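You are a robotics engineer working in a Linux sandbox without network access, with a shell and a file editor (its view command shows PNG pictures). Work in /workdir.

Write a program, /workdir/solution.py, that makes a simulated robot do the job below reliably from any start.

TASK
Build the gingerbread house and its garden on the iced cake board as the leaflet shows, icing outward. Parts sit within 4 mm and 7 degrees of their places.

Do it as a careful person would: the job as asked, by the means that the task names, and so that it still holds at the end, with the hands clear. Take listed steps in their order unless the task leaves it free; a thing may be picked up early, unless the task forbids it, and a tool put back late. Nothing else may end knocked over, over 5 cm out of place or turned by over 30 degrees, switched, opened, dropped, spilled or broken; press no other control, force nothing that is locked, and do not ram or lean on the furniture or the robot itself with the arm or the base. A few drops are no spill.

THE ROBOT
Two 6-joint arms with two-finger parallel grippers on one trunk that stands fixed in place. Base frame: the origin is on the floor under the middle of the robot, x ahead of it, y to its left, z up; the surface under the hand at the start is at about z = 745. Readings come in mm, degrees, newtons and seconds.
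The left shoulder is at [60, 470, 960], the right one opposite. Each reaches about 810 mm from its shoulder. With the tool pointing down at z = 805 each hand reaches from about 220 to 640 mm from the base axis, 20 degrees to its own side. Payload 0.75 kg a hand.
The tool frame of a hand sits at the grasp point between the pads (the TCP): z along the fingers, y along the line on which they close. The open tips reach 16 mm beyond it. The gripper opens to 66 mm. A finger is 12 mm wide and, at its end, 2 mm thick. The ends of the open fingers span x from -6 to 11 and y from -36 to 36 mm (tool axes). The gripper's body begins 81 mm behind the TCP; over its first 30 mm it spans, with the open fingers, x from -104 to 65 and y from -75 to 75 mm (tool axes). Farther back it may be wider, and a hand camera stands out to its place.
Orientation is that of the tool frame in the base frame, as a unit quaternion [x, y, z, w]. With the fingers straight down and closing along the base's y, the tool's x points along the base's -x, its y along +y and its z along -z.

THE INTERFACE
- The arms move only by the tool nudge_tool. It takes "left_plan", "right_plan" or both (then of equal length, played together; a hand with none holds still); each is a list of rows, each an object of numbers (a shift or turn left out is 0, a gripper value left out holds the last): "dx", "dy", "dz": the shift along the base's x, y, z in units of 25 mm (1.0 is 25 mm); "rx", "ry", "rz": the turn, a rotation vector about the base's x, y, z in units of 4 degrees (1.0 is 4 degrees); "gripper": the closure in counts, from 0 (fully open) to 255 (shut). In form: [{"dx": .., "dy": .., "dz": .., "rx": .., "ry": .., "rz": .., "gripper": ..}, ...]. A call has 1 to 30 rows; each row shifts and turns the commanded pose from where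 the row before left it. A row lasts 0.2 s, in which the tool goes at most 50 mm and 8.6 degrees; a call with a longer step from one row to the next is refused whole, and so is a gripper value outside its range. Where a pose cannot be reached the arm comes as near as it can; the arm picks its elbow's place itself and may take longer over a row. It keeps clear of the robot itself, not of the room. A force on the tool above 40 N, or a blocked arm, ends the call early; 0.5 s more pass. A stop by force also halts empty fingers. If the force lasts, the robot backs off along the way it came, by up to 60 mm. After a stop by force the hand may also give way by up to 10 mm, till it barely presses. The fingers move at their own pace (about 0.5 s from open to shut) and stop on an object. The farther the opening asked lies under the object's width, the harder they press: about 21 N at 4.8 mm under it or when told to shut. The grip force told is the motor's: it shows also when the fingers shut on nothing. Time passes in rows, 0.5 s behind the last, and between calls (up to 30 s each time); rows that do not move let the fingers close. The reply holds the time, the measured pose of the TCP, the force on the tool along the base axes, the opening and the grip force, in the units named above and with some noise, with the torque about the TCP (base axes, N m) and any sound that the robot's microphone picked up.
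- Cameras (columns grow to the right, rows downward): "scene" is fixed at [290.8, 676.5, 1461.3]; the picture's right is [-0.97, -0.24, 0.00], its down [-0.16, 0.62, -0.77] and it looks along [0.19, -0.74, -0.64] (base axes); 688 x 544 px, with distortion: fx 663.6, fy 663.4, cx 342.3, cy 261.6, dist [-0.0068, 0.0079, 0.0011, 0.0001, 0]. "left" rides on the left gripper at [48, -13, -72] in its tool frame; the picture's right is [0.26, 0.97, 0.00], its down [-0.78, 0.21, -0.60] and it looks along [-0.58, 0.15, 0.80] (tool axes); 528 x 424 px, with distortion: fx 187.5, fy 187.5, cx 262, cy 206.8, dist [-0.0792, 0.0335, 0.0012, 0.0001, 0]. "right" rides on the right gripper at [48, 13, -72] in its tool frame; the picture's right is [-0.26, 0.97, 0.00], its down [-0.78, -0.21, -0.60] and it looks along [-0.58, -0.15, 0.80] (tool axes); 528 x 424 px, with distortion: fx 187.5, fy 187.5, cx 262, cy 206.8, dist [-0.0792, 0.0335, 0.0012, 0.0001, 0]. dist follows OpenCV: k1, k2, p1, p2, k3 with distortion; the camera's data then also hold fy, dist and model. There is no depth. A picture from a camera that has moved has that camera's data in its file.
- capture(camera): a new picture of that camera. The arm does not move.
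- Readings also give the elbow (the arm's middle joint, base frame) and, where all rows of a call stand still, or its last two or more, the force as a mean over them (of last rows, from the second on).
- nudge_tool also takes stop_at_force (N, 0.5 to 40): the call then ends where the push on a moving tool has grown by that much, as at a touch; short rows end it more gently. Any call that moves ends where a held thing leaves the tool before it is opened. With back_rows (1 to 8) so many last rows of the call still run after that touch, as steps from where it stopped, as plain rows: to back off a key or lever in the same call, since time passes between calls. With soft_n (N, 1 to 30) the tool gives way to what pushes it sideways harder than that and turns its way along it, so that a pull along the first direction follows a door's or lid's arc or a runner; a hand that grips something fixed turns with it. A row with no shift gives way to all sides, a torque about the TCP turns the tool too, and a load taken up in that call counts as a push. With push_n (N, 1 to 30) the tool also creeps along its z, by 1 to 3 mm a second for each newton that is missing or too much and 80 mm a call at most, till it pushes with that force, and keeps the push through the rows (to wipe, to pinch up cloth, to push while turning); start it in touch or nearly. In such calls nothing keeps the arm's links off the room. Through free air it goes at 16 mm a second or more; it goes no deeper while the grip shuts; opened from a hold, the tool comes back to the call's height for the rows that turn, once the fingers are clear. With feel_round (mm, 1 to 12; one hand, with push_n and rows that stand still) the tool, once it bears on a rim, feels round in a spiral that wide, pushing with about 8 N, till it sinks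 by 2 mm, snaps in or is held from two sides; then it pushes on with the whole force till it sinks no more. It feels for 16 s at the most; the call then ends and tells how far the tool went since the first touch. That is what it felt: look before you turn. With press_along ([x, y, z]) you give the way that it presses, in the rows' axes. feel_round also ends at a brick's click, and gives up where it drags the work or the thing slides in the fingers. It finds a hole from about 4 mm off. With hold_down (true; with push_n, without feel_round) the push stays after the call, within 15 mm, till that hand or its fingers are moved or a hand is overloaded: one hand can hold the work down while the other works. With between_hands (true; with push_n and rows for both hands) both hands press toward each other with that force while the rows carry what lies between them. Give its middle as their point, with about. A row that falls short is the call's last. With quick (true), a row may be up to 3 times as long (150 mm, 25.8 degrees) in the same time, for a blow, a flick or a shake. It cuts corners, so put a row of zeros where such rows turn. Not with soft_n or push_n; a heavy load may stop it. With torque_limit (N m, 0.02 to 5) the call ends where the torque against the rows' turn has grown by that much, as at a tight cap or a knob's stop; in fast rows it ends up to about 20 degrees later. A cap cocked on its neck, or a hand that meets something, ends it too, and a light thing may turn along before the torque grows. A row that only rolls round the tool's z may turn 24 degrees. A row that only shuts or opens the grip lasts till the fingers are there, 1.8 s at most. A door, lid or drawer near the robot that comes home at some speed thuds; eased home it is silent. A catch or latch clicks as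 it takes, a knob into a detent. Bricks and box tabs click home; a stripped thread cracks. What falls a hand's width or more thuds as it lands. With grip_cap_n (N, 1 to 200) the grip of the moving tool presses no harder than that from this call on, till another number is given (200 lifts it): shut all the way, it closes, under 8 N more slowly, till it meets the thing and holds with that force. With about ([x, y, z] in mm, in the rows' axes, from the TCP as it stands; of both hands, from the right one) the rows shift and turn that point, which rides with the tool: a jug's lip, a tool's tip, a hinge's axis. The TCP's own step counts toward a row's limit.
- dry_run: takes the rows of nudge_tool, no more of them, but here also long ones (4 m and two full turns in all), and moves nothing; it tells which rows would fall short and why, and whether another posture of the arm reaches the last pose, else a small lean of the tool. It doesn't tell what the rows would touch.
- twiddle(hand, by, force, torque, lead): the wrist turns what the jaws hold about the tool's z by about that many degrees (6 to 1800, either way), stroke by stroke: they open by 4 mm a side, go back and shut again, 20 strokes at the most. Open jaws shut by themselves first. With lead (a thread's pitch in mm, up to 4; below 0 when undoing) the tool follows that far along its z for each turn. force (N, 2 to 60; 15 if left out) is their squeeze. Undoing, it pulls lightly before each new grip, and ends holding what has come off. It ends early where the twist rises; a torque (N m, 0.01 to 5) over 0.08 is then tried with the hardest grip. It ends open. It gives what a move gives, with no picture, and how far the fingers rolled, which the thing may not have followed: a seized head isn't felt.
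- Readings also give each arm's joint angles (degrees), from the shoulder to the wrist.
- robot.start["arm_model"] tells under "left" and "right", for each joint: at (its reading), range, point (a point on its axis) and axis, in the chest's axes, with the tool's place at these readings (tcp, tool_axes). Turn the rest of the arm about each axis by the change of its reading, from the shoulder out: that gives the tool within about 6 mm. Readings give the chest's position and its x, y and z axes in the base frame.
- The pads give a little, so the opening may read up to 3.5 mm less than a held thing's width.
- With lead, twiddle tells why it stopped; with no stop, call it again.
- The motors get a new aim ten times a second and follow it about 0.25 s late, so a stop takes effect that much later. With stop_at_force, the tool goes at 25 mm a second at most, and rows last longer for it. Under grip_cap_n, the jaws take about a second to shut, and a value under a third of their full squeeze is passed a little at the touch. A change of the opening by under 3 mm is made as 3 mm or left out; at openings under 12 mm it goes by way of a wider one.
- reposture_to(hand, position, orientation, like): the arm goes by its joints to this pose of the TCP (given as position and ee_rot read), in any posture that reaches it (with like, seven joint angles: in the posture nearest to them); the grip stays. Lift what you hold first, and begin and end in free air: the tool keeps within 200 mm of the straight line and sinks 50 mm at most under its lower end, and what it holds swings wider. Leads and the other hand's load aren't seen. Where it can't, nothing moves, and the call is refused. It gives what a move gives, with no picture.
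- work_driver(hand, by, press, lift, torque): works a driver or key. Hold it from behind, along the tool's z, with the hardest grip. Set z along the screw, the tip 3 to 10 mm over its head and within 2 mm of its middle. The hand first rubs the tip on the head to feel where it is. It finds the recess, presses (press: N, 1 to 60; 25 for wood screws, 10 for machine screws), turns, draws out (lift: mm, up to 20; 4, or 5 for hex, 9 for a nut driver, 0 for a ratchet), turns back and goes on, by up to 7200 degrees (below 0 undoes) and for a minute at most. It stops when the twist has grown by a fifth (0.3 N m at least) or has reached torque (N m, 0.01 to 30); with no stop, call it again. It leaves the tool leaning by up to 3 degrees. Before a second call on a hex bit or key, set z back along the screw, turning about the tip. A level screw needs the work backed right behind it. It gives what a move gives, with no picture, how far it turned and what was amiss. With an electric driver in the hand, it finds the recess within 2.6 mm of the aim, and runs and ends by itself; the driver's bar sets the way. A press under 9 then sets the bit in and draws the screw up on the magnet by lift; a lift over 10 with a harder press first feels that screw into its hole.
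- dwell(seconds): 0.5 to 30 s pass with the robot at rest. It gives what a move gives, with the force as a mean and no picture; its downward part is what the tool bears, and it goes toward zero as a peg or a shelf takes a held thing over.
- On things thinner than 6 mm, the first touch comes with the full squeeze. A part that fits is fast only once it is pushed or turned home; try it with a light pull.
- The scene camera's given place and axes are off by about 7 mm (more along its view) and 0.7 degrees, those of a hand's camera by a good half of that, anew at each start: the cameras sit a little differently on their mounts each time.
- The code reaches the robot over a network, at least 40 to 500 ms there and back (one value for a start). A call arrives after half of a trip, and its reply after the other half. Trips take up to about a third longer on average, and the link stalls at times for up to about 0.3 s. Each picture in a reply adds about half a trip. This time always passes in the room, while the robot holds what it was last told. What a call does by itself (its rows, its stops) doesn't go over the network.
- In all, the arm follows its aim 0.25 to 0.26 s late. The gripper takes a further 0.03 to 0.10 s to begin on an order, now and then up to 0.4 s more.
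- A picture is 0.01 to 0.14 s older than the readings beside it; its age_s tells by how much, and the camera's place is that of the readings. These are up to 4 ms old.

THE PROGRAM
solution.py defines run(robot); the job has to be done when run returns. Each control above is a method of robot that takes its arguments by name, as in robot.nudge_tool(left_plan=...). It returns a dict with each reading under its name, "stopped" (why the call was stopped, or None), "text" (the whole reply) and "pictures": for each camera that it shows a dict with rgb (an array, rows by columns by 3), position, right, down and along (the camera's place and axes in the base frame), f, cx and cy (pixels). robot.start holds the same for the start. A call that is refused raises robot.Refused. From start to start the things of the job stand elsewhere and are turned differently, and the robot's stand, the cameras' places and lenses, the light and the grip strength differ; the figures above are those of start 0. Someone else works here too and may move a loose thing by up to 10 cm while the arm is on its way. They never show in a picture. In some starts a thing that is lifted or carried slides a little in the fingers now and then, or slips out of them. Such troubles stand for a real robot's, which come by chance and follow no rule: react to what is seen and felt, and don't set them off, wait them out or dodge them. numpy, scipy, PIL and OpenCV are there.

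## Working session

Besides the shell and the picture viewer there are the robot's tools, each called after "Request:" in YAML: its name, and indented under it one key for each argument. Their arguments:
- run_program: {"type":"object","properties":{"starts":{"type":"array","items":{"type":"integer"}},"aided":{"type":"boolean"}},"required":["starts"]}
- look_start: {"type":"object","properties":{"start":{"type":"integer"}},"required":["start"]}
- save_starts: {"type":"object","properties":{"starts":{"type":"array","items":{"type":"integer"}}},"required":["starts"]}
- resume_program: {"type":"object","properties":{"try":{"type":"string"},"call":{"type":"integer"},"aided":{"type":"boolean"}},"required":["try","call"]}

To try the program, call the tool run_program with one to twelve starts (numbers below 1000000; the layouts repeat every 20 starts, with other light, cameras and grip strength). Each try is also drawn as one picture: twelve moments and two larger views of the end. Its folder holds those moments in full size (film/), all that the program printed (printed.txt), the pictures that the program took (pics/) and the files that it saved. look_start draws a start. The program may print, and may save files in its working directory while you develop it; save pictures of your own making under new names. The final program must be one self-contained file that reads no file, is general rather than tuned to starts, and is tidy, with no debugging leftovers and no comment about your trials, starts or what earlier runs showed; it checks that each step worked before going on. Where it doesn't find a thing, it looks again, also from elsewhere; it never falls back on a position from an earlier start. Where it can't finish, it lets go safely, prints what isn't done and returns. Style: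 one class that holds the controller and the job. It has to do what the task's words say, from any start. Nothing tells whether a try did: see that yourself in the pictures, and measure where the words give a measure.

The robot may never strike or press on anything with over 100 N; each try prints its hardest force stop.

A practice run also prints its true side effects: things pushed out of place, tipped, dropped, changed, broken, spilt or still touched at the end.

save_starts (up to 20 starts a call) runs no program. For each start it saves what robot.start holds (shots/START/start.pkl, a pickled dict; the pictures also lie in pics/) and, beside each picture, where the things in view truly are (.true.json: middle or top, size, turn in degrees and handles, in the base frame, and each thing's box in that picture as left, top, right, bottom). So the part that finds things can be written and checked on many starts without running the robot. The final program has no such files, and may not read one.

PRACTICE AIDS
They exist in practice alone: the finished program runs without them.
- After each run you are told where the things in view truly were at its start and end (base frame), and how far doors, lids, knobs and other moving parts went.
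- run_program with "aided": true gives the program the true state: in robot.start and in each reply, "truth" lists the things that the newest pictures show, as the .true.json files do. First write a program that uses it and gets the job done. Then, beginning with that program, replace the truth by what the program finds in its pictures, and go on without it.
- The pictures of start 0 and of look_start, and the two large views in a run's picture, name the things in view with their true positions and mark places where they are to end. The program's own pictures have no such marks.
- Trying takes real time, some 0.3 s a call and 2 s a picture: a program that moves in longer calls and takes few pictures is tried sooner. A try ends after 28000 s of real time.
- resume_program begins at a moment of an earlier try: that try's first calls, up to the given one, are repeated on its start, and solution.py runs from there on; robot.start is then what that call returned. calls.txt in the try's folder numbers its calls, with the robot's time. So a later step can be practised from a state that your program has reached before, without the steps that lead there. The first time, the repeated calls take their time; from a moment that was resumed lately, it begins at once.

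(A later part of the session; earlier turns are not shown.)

View /workdir/v/o.png

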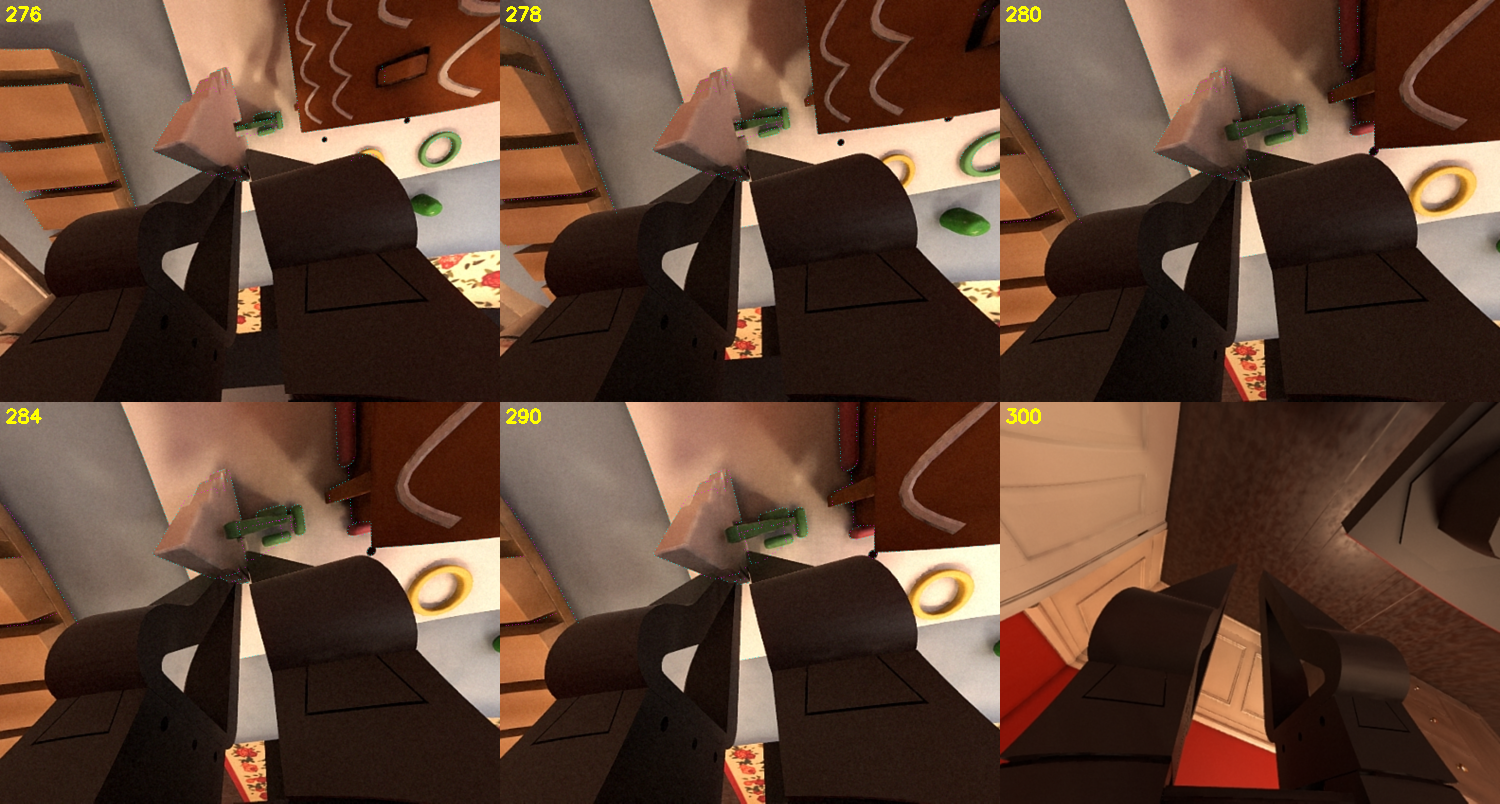

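```bash
cd /workdir; ls; wc src/*
```

```text
F.pkl
_all.py
boot.py
build.py
col.pkl
col.py
colp.py
dev.py
ex_head.py
exp.py
fake.py
hooks.py
kin.py
kn.py
lf.pkl
lg.sh
lib.py
mont.py
o1.txt
o2.txt
old
pics
pl.py
poses.pkl
re1.py
runs
shapefit.py
shots
solution.py
src
st.py
start0
t1.py
t10.py
t11.py
t12.py
t13.py
t14.py
t15.py
t16.py
t17.py
t18.py
t19.py
t2.py
t20.py
t21.py
t22.py
t23.py
t24.py
t25.py
t26.py
t27.py
t28.py
t29.py
t3.py
t30.py
t31.py
t32.py
t33.py
t34.py
t35.py
t36.py
t4.py
t5.py
t6.py
t7.py
t8.py
t9.py
v
vw.py
   135    617   4079 src/a_geom.py
   246   1542  11487 src/b_shapes.py
   144   1330   8693 src/bb_parts.py
    53    341   2654 src/bc_robot.py
    57    322   2360 src/c_vision.py
   137    614   4741 src/cc_belief.py
   180   1389  10195 src/d_fit.py
    94    746   5391 src/e_find.py
   278   1970  14720 src/f_plan.py
   107    749   5229 src/fb_route.py
   422   2831  22812 src/g_robot.py
   469   2736  24204 src/h_job.py
  2322  15187 116565 total
```

```bash
cd /workdir; cat src/a_geom.py src/bb_parts.py src/bc_robot.py src/c_vision.py src/cc_belief.py
```

```text
"""Builds the gingerbread house and its garden on the iced cake board."""
import itertools
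from types import SimpleNamespace as Record

import cv2
import numpy as np
from scipy.linalg import block_diag
from scipy.sparse.csgraph import dijkstra
from scipy.spatial import ConvexHull
from scipy.spatial.transform import Rotation

# Lengths are in mm and angles in radians. A pose is a 4 x 4 matrix.
DEG = np.pi / 180
X, Y, Z = np.eye(3)
TABLE = 745.0
HANDS = ("left", "right")


# ---------------------------------------------------------------- poses

def unit(v):
    return v / np.maximum(np.linalg.norm(v, axis=-1, keepdims=True), 1e-12)


def wrap(angle):
    return (angle + np.pi) % (2 * np.pi) - np.pi


def rot(vector):
    return cv2.Rodrigues(np.asarray(vector, float))[0]


def rotvec(R):
    return Rotation.from_matrix(R).as_rotvec()


def pose(p=(0, 0, 0), R=None):
    T = np.eye(4)
    T[:3, 3] = p
    if R is not None:
        T[:3, :3] = R
    return T


def flat(x, y, yaw, z=TABLE):
    return pose((x, y, z), rot(Z * yaw))


def yaw_of(T):
    return np.arctan2(T[1, 0], T[0, 0])


def inv(T):
    return pose(-T[:3, :3].T @ T[:3, 3], T[:3, :3].T)


def apply(T, points):
    return np.asarray(points, float) @ T[:3, :3].T + T[:3, 3]


def shifted(T, by):
    T = T.copy()
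    T[..., :3, 3] += by
    return T


def poses(p, y, z):
    """Poses from rows of origins and of y and z axes."""
    T = np.tile(np.eye(4), (len(z), 1, 1))
    T[:, :3, 0], T[:, :3, 1], T[:, :3, 2], T[:, :3, 3] = np.cross(y, z), y, z, p
    return T


def nudged(T, step):
    """The pose shifted and turned by a six-vector given in its own axes."""
    return T @ pose(step[:3], rot(step[3:]))


def offset(A, B):
    """The six-vector that nudges A to B."""
    D = inv(A) @ B
    return np.r_[D[:3, 3], rotvec(D[:3, :3])]


def apart(A, B):
    step = offset(A, B)
    return np.linalg.norm(step[:3]), np.linalg.norm(step[3:])


def between(A, B, share):
    return nudged(A, offset(A, B) * share)


# ---------------------------------------------------------------- arm kinematics

UPPER, ELBOW_BEND, FORE, HAND = np.hypot(300, 60), np.arctan2(60, 300), 300.0, 200.0
SHOULDER = {"left": np.array([60, 470, 960.0]), "right": np.array([60, -470, 960.0])}
JOINT_SIGN = {"left": np.array([-1, 1, 1, -1, 1, -1.0]), "right": np.ones(6)}


def chain(hand, q):
    """Tool pose, and a point and the axis of each joint."""
    R1 = rot(Z * q[0])
    R3 = R1 @ rot(Y * (q[1] + q[2]))
    R4 = R3 @ rot(Z * q[3])
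    R = R4 @ rot(Y * q[4]) @ rot(Z * q[5])
    shoulder = SHOULDER[hand]
    elbow = shoulder + R1 @ rot(Y * (q[1] + ELBOW_BEND)) @ Z * UPPER
    wrist = elbow + R3[:, 2] * FORE
    points = np.array([shoulder, shoulder, elbow, wrist, wrist, wrist])
    axes = np.array([Z, R1[:, 1], R1[:, 1], R3[:, 2], R4[:, 1], R[:, 2]])
    return pose(wrist + R[:, 2] * HAND, R), points, axes


def forward(hand, q):
    return chain(hand, q)[0]


def inverse(hand, T):
    """Joint angles for tool poses; beyond reach the arm comes out straight."""
    w = T[..., :3, 3] - T[..., :3, 2] * HAND - SHOULDER[hand]
    bend = np.arccos(np.clip((np.sum(w * w, -1) - UPPER ** 2 - FORE ** 2) / (2 * UPPER * FORE), -1, 1))
    heading = np.arctan2(w[..., 1], w[..., 0])
    lean = np.arctan2(np.hypot(w[..., 0], w[..., 1]), w[..., 2]) - np.arctan2(FORE * np.sin(bend), UPPER + FORE * np.cos(bend))
    c, s, cp, sp = np.cos(heading), np.sin(heading), np.cos(lean + bend), np.sin(lean + bend)
    M = np.moveaxis(np.array([[c * cp, s * cp, -sp], [-s, c, 0 * c], [c * sp, s * sp, cp]]), (0, 1), (-2, -1)) @ T[..., :3, :3]
    return np.stack([heading, lean - ELBOW_BEND, bend + ELBOW_BEND, np.arctan2(M[..., 1, 2], M[..., 0, 2]),
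                     np.arccos(np.clip(M[..., 2, 2], -1, 1)), np.arctan2(M[..., 2, 1], -M[..., 2, 0])], -1)


def leeway(q):
    """How far joint angles lie within the ranges that keep the arm bent and its wrist off the singular pose."""
    return np.minimum(q - DEG * np.array([-150, -100, 24, -165, 11, -171]), DEG * np.array([150, 67, 160, 165, 122, 171]) - q)


# ---------------------------------------------------------------- the kit
# A colour goes from shade to full light in rows of brightness, redness with its deviation and blueness with its deviation.

COLOURS = {name: np.array(rows, np.float32) for name, rows in {
    "icing": [(4.1, .42, .12, -.25, .09), (4.8, .3, .08, -.21, .06), (5.25, .22, .06, -.2, .05), (5.58, .02, .05, -.06, .06)],
    "white": [(3.7, .37, .11, -.33, .08), (4.8, .3, .07, -.25, .06), (5.25, .23, .06, -.23, .05), (5.58, .02, .05, -.06, .07)],
    "table": [(4.2, .1, .08, -.08, .06), (5.2, .08, .06, -.07, .05), (5.58, .01, .03, -.01, .03)],
    "rim": [(3.0, 1.1, .28, -.12, .13), (4.1, 1.1, .28, -.1, .13)],
    "pink": [(3.0, 1.0, .15, -.24, .08), (3.8, 1, .17, -.19, .08), (4.7, .93, .14, -.13, .07), (5.15, .55, .12, -.14, .05)],
    "green": [(3.2, -.05, .14, -.62, .18), (4.2, -.2, .14, -.7, .14), (4.8, -.15, .11, -.61, .12), (5.1, -.09, .11, -.5, .12)],
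    "yellow": [(3.7, .53, .1, -1.3, .32), (4.3, .45, .09, -1.35, .36), (4.8, .37, .07, -1.12, .27), (5.3, .15, .06, -.68, .14)],
    "lime": [(3.3, -.45, .14, -.95, .18), (4.25, -.52, .12, -1.05, .16), (4.6, -.5, .12, -.95, .16), (5.1, -.3, .12, -.6, .14)],
    "lemon": [(3.6, .52, .09, -1.6, .28), (4.25, .44, .08, -1.8, .3), (4.6, .38, .08, -1.62, .3), (4.9, .31, .08, -1.25, .24),
              (5.3, .12, .07, -.75, .14)],
    "hole": [(2.7, .5, .35, -.25, .2), (4.3, .5, .35, -.25, .2)],
    "finger": [(2.5, .3, .15, -.08, .06), (2.9, .42, .17, -.18, .08), (3.3, .36, .14, -.21, .08), (4.1, .25, .11, -.16, .08)],
    "ginger": [(2.65, .82, .13, -.13, .06), (2.9, 1.02, .15, -.32, .1), (3.3, .95, .12, -.68, .13), (3.8, .81, .1, -.78, .13),
               (4.3, .75, .09, -.75, .13), (4.75, .68, .09, -.65, .13)],
    "door": [(3.2, 1.5, .22, -.35, .15), (3.8, 1.55, .22, -.45, .15), (4.4, 1.3, .22, -.3, .15)],
    "wood": [(3.6, .57, .11, -.55, .15), (4.3, .45, .07, -.48, .08), (4.85, .4, .06, -.48, .07), (5.2, .31, .05, -.4, .06),
             (5.45, .1, .05, -.29, .05)],
    "red": [(2.9, 1.3, .2, 0, .07), (3.6, 1.55, .26, -.03, .1), (4.3, 1.55, .22, -.02, .1), (4.85, 1.0, .15, -.06, .08)],
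}.items()}

# The board's frame is the middle of its top, with the rings toward -y. A cookie stands on its origin with x along its
# foot and its icing toward -y. A sweet's axis is its z.
BOARD_TOP = 758.0
UPRIGHT = pose(R=rot(X * 90 * DEG))


def board_shape():
    rods = []
    for s, t in itertools.product((-1, 1), (-1, 1)):
        rods.append(rod((s * 46 + t * 6.95, 3.3, 3), (s * 46 + t * 6.95, 60.7, 3), 3.6, "pink"))
        rods.append(rod((s * 46 - 4.9, 32 + t * 64.9, 2.8), (s * 46 + 4.9, 32 + t * 64.9, 2.8), 3.5, "pink"))
        rods.append(rod((s * 115 + t * 33.5, -25, 2.2), (s * 115 + t * 33.5, -15, 2.2), 3.4, "green"))
        rods += [rod((s * 115 + t * 14.2, y, 2.2), (s * 115 + t * 24.9, y, 2.2), 3.4, "green") for y in (-26.9, -13.1)]
    for x, colour in ((-70, "pink"), (0, "yellow"), (70, "green")):
        rods += [rod(a, b, 2.65, colour, False) for a, b in zip(*loop_edges([lifted(circle(x, -84, 15.4, 14), 2.6)]))]
    return shape([slab(rectangle(-155, 155, -108, 108), TABLE - BOARD_TOP, 0, "icing", side="rim")], rods,
                 lines=[mark(circle(x, -48, 2.4), 0, "hole") for x in (-40, 40)])


def cookie(half, colour, holes=(), patches=()):
    return shape([slab(mirrored(half), -3.5, 3.5, colour, holes, UPRIGHT)],
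                 lines=[mark(patch, 4, patch_colour, UPRIGHT) for patch, patch_colour in patches])


def slot(x, mouth, end, chamfer=2.0):
    lip = mouth + np.sign(end - mouth) * chamfer
    return [(x - 4.2 - chamfer, mouth), (x - 4.2, lip), (x - 4.2, end), (x + 4.2, end), (x + 4.2, lip), (x + 4.2 + chamfer, mouth)]


def gable(patch, colour):
    peg = [(56.7, 0), (56.7, 8.5), (53.6, 13), (47.2, 13), (44.1, 8.5), (44.1, 0)]
    peg = [((down + out) / 2 ** 0.5, 128 + (out - down) / 2 ** 0.5) for down, out in peg]
    return cookie(slot(46, 0, 30.5) + [(64, 0), (64, 64)] + peg + [(0, 128)], "ginger", patches=[(patch, colour)])


def holder(width, length, height, slots):
    top = [corner for y in reversed(slots) for corner in slot(y, height, 8, 0)[4:0:-1]]
    profile = [(length / 2, 0), (length / 2, height)] + top + [(-length / 2, height), (-length / 2, 0)]
    return shape([slab(profile, -width / 2, width / 2, "wood", T=pose(R=np.array([Y, Z, X]).T))])


def gumdrop(colour):
    return shape(hulls=[lathe([(11.4, 0), (11.6, 8), (9.7, 18), (7.2, 21.2), (3, 23)], colour)])


TIERS = [(30, 0), (30, 5.5), (17.3, 27.8), (23.4, 27.8), (12.1, 46.5), (16.3, 46.5)]
PANEL_SLOTS, TREE_SLOTS = (np.arange(6) - 2.5) * 52, (np.arange(4) - 1.5) * 50
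BOARD = board_shape()
BEADS = shape(rods=BOARD.rods)
WALL = cookie([(61, 0), (61, 58)] + slot(44.5, 58, 29)[::-1], "ginger",
              patches=[(rectangle(s * 8.8, s * 28.6, 18.7, 43), "yellow") for s in (-1, 1)])
DOOR_GABLE = gable(list(circle(0, 34.7, 14, 16)[:9]) + [(-14, 2), (14, 2)], "door")
WINDOW_GABLE = gable(circle(0, 43.7, 15, 16), "green")
ROOF = cookie([(64, 0), (64, 100)], "ginger", [rectangle(s * 39.6, s * 49.2, 42.1, 58.1) for s in (-1, 1)])
GREEN_TREE = cookie(TIERS + [(6.7, 70)] + slot(0, 70, 35, 1.6)[:2:-1], "green")
WHITE_TREE = cookie(slot(0, 0, 36)[3:] + TIERS + [(8.7, 63.6), (10, 63.6), (0, 86)], "white")
STICK = shape(hulls=[lathe([(6, -60), (6, 60)], "stripes")])
LOLLIPOP = shape(rods=[rod((0, 0, 0.9), (0, 0, -0.9), 11, "red"), rod((0, 0, -10), (0, 0, -49.5), 2.2, "white")])
PANEL_RACK, TREE_RACK = holder(110, 296, 26, PANEL_SLOTS), holder(70, 186, 17, TREE_SLOTS)
CANDY_BOARD = shape([slab(rectangle(-45, 45, -125, 125), 0, 14.3, "wood")])
LEAFLET = shape([slab(rectangle(-212, 212, 0, 300), -2, 2, "white", T=pose(R=rot(X * 60 * DEG)))])


def on_board(x, y, yaw=0, z=0):
    return flat(x, y, yaw * DEG, z)


def roof_place(side):
    return on_board(0, 32, side * 90, 128) @ pose(R=rot(X * -45 * DEG)) @ pose((0, -3.5, -101))


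def kind(form, colour, width, centre, keys, way=Z, clear=0.0, engage=0.0, drop=0.0, grip=200):
    """A kind of part; its keys are the points that have to fit. It comes to its place against way: it is free above clear,
    is guided below engage, and is let go at drop above its seat. It is gripped across width, with a force of grip at most."""
    return Record(form=form, colour=colour, width=width, centre=np.array(centre, float), keys=np.array(keys, float), way=way,
                  clear=clear, engage=engage, drop=drop, grip=grip)


def pair(x, z):
    return [(-x, 0, z), (x, 0, z)]


KINDS = {
    "wall": kind(WALL, "ginger", 7, (0, 0, 28), pair(61, 0), clear=7, engage=7),
    "door gable": kind(DOOR_GABLE, "ginger", 7, (0, 0, 52), pair(46, 0), clear=58, engage=30),
    "window gable": kind(WINDOW_GABLE, "ginger", 7, (0, 0, 52), pair(46, 0), clear=58, engage=30),
    "roof": kind(ROOF, "ginger", 7, (0, 0, 50), pair(44, 50), -Y, clear=13, engage=13, drop=1),
    "stick": kind(STICK, "stripes", 12, (0, 0, 0), [Z * 60, Z * -60], Y, clear=4, engage=4, drop=3),
    "green tree": kind(GREEN_TREE, "green", 7, (0, 0, 24), pair(30, 0), clear=6, engage=6),
    "white tree": kind(WHITE_TREE, "white", 7, (0, 0, 30), pair(8, 0), clear=70, engage=35),
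    "lollipop": kind(LOLLIPOP, "red", 22, (0, 0, 0), [Z * -51], clear=12, engage=12),
    **{f"{name} gumdrop": kind(gumdrop(colour), colour, 22, (0, 0, 12.5), [Z * 0], clear=6, engage=6, drop=2, grip=5)
       for name, colour in (("red", "red"), ("yellow", "lemon"), ("green", "lime"))},
}

# The leaflet's steps: the kind of part and its places on the board.
STEPS = [
    ("wall", [on_board(s * 46, 32, s * 90) for s in (-1, 1)]),
    ("door gable", [on_board(0, 32 - 44.5)]),
    ("window gable", [on_board(0, 32 + 44.5, 180)]),
    ("roof", [roof_place(s) for s in (-1, 1)]),
    ("stick", [on_board(0, 32, 0, 134) @ UPRIGHT]),
    ("green tree", [on_board(s * 115, -20) for s in (-1, 1)]),
    ("white tree", [on_board(s * 115, -20, 90) for s in (-1, 1)]),
    ("lollipop", [on_board(s * 40, -48, 0, 40) for s in (-1, 1)]),
    ("red gumdrop", [on_board(-70, -84)]),
    ("yellow gumdrop", [on_board(0, -84)]),
    ("green gumdrop", [on_board(70, -84)]),
]

# What the holders bring: the kind of part and its pose on the holder.
HOLDERS = {
    "panel rack": (PANEL_RACK, [(name, pose((0, y, 8))) for name, y in
                                zip(("wall", "wall", "door gable", "window gable", "roof", "roof"), PANEL_SLOTS)]),
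    "tree rack": (TREE_RACK, [(name, pose((0, y, 8))) for name, y in
                              zip(("green tree", "green tree", "white tree", "white tree"), TREE_SLOTS)]),
    "candy board": (CANDY_BOARD, [("stick", pose((-25, 51.5, 23)) @ UPRIGHT)]),
}


# ---------------------------------------------------------------- the robot's own shapes
# A finger's frame is the tool's, shifted out along y to the finger's tip.

def finger_shape(side):
    flip = np.array([1, side, 1])

    def inner(x, z):
        return x, (15 - z) * 0.0986, z

    def edge(points, out):
        return line(np.array(points) * flip, np.array(out) * flip, "finger")

    wedge = [inner(-0.4, 15.5), inner(9, 15.5), (-0.4, 2.3, 15.5), (9.1, 2.3, 15.5), inner(-22.2, -45), inner(21, -45),
             (-22.2, 27.8, -45), (21.3, 27.8, -45)]
    base = [inner(-22.2, -45), inner(21, -40), inner(-26, -56), inner(29, -52), inner(-20, -82), inner(21, -82),
            (-22.2, 27.8, -45), (21, 26, -40), (29, 32, -52), (-26, 32, -56), (-20, 36, -82), (21, 36, -82)]
    return shape(hulls=[hull(np.array(wedge) * flip, 4), hull(np.array(base) * flip)],
                 lines=[edge([inner(-0.4, 15.5), inner(-22.2, -45)], (-1, -0.3, 0.3)),
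                        edge([inner(8, 15.1), inner(-0.4, 15.1)], (0, -1, 1)),
                        edge([(9.1, 2.3, 15), (17.2, 19.3, -25)], (1, 1, 0.3)),
                        edge([inner(8.1, -28), inner(10.6, -41)], (-1, -0.2, 0)),
                        edge([inner(10, -43), inner(17, -50.4)], (-1, 0, -1)),
                        edge([inner(15, -56.7), inner(6, -56.7)], (0, 0, 1))])


def palm_shape(side):
    """The gripper's body with both camera housings and the wrist; side is that of the camera along y."""
    return shape(hulls=[block(-24, 24, -75, 75, -108, -81), block(-108, -58, -22, 22, -137, -95), block(-60, 24, -24, 24, -150, -100),
                        block(24, 66, side * 13 - 18, side * 13 + 18, -100, -68)],
                 rods=[rod((0, 0, -150), (0, 0, -200), 32, "finger")])


FINGERS = {side: finger_shape(side) for side in (-1, 1)}
PALMS = {"left": palm_shape(-1), "right": palm_shape(1)}
FOREARM = shape(rods=[rod((0, 0, 0), (0, 0, FORE), 33, "finger")])
UPPER_ARM = shape(rods=[rod((0, 0, 0), (0, 0, UPPER), 55, "finger")])


def solid(form, T, colour="finger", body=None, margin=0.0):
    """A shape at a pose; margin is the gap that it is to keep when it moves."""
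    return Record(form=form, T=T, colour=colour, body=body, margin=margin)


def hand_solids(hand, T, gap):
    return [solid(FINGERS[side], T @ pose(Y * side * gap / 2), margin=1) for side in (-1, 1)] + [solid(PALMS[hand], T, margin=5)]


def arm_solids(hand, q):
    _, points, _ = chain(hand, q)
    return [solid(form, pose(points[k], rot(Z * q[0]) @ rot(Y * lean)), margin=10)
            for form, k, lean in ((FOREARM, 2, q[1] + q[2]), (UPPER_ARM, 1, q[1] + ELBOW_BEND))]


# ---------------------------------------------------------------- cameras

def camera_pose(picture):
    u, _, vt = np.linalg.svd(np.array([picture["right"], picture["down"], picture["along"]], float).T)
    return pose(picture["position"], u @ vt)


def make_view(picture):
    K = np.array([[picture["f"], 0, picture["cx"]], [0, picture.get("fy", picture["f"]), picture["cy"]], [0, 0, 1.0]])
    rgb = np.asarray(picture["rgb"], np.float32)
    return Record(rgb=rgb, tones=tone(cv2.GaussianBlur(rgb, (0, 0), 0.7)), maps={}, K=K, T=camera_pose(picture),
                  dist=np.array(picture.get("dist", np.zeros(5)), float))


def to_pixels(view, c):
    """Pixels of points given in the camera's axes; those out of the lens's field land far outside."""
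    depth = np.maximum(c[:, 2], 1e-6)
    x, y = c[:, 0] / depth, c[:, 1] / depth
    r = np.minimum(x * x + y * y, 9.0)
    k1, k2, p1, p2, k3 = view.dist
    gain = 1 + r * (k1 + r * (k2 + r * k3))
    u = x * gain + 2 * p1 * x * y + p2 * (r + 2 * x * x)
    v = y * gain + p1 * (r + 2 * y * y) + 2 * p2 * x * y
    return np.clip(np.stack([u * view.K[0, 0] + view.K[0, 2], v * view.K[1, 1] + view.K[1, 2]], 1), -2e4, 2e4)


def project(view, points):
    return to_pixels(view, apply(inv(view.T), np.reshape(points, (-1, 3))))


def rays(view, pixels):
    pixels = np.asarray(pixels, float).reshape(-1, 1, 2)
    n = cv2.undistortPointsIter(pixels, view.K, view.dist, None, None, (1, 12, 0)).reshape(-1, 2)
    return unit(np.c_[n, np.ones(len(n))]) @ view.T[:3, :3].T


def on_level(view, pixels, z):
    d = rays(view, pixels)
    return view.T[:3, 3] + d * ((z - view.T[2, 3]) / np.minimum(d[:, 2], -1e-3))[:, None]


def inside(view, pixels, margin=2):
    h, w = view.rgb.shape[:2]
    u, v = pixels[..., 0], pixels[..., 1]
    return (u >= margin) & (v >= margin) & (u <= w - 1 - margin) & (v <= h - 1 - margin)


def lookup(image, pixels):
    """Values of an image at an array of pixels, interpolated."""
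    maps = pixels.reshape(-1, 2).astype(np.float32)
    padded = np.zeros((-(-max(len(maps), 1) // 512) * 512, 2), np.float32)
    padded[:len(maps)] = maps
    values = cv2.remap(image, padded.reshape(-1, 512, 2), None, cv2.INTER_LINEAR, borderMode=cv2.BORDER_REPLICATE)
    return values.reshape((-1,) + image.shape[2:])[:len(maps)].reshape(pixels.shape[:-1] + image.shape[2:])



# ---------------------------------------------------------------- the belief
# All poses are frames in one Kalman filter. A frame hangs on a parent; a tool's frame hangs on its arm, whose joints
# truly stand off their readings by a fixed amount and by a sag that grows with gravity's lever.

def new_belief():
    return Record(frames=[], arms=[], P=np.zeros((0, 0)))


def new_unknowns(belief, sigma):
    belief.P = block_diag(belief.P, np.diag(np.square(sigma)))
    return slice(len(belief.P) - len(sigma), len(belief.P))


def six(shift, turn):
    """Deviations for a frame from those of its place (mm) and its turn (degrees)."""
    return np.r_[np.ones(3) * shift, np.ones(3) * turn * DEG]


TOOL_NOISE = six(0.7, 0.15)


def new_frame(belief, T, sigma, parent=None, arm=None, **more):
    belief.frames.append(Record(T=T, parent=parent, arm=arm, at=new_unknowns(belief, sigma), **more))
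    return belief.frames[-1]


def new_arm(belief, hand, q, mount):
    arm = Record(hand=hand, q=q, errors=np.zeros(12), at=new_unknowns(belief, DEG * np.r_[1.5, 1, 1, 3, 3, 3, 0, .7, .7, 1, 1, 0]))
    arm.tool = new_frame(belief, np.eye(4), TOOL_NOISE, arm=arm)
    arm.camera = new_frame(belief, mount, six(4, 0.4), arm.tool)
    belief.arms.append(arm)
    return arm


def levers(hand, q):
    """Gravity's lever about each joint, in half metres."""
    T, points, axes = chain(hand, q)
    return np.sum(axes * np.cross(T[:3, 3] - T[:3, 2] * 110 - points, -Z), 1) / 500


def true_angles(arm, q):
    return q + arm.errors[:6] + arm.errors[6:] * levers(arm.hand, q)


def world(f):
    if f.arm:
        return forward(f.arm.hand, true_angles(f.arm, f.arm.q)) @ f.T
    return f.T if f.parent is None else world(f.parent) @ f.T


def adjoint(T):
    """Turns a small nudge of a frame at pose T into the same motion in the axes that T is given in."""
    A = np.zeros((6, 6))
    A[:3, :3] = A[3:, 3:] = T[:3, :3]
    A[:3, 3:] = np.cross(T[:3, 3], T[:3, :3].T).T
    return A


def sensitivity(belief, f):
    """How a frame moves in the base axes with each unknown."""
    if f is None:
        return np.zeros((6, len(belief.P)))
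    J = sensitivity(belief, f.parent)
    J[:, f.at] = adjoint(world(f))
    if f.arm:
        _, points, axes = chain(f.arm.hand, true_angles(f.arm, f.arm.q))
        twists = np.c_[np.cross(points, axes), axes].T
        J[:, f.arm.at] = np.c_[twists, twists * levers(f.arm.hand, f.arm.q)]
    return J


def relative_sensitivity(belief, f, other):
    """How a frame is nudged against another one with each unknown."""
    return adjoint(inv(world(f))) @ (sensitivity(belief, f) - sensitivity(belief, other))


def doubt(belief, f, other, points=((0, 0, 0),)):
    """The largest deviation (mm) of points of a frame against another frame."""
    J = relative_sensitivity(belief, f, other)
    S = J @ belief.P @ J.T
    moves = [adjoint(pose(-np.array(p, float)))[:3] for p in points]
    return max(np.sqrt(np.linalg.eigvalsh(A @ S @ A.T)[-1]) for A in moves)


def shift_belief(belief, step):
    for f in belief.frames:
        if step[f.at].any():
            f.T = nudged(f.T, step[f.at])
    for arm in belief.arms:
        arm.errors = arm.errors + step[arm.at]


def snapshot(belief):
    return [(f.T, f.parent) for f in belief.frames], [arm.errors for arm in belief.arms], belief.P.copy()


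def restore(belief, kept):
    for f, (T, parent) in zip(belief.frames, kept[0]):
        f.T, f.parent = T, parent
    for arm, errors in zip(belief.arms, kept[1]):
        arm.errors = errors
    belief.P = kept[2].copy()


def loosen(belief, f, sigma, keep=1.0):
    """Adds doubt to a frame, and keeps only that share of what tied it to the rest."""
    belief.P[f.at] *= keep
    belief.P[:, f.at] *= keep
    belief.P[f.at, f.at] += np.diag(np.square(sigma))


def set_frame(belief, f, T, sigma, parent=None):
    f.T, f.parent = T, parent
    loosen(belief, f, sigma, 0)


def hang(belief, f, parent):
    """Gives a frame a new parent without moving it."""
    A = np.eye(len(belief.P))
    A[f.at] = relative_sensitivity(belief, f, parent)
    belief.P = A @ belief.P @ A.T
    f.T, f.parent = (world(f) if parent is None else inv(world(parent)) @ world(f)), parent


def set_angles(belief, arm, q):
    """New readings; what was learnt of the tool's local error fades as the arm moves on."""
    keep = np.exp(-np.linalg.norm(q - arm.q) / (40 * DEG))
    arm.q, arm.tool.T = q, between(np.eye(4), arm.tool.T, keep)
    loosen(belief, arm.tool, TOOL_NOISE * np.sqrt(1 - keep ** 2), keep)


def angles_for(arm, T):
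    """The readings at which the tool truly has pose T."""
    q = inverse(arm.hand, T @ inv(arm.tool.T)) - arm.errors[:6]
    return q - arm.errors[6:] * levers(arm.hand, q)
```

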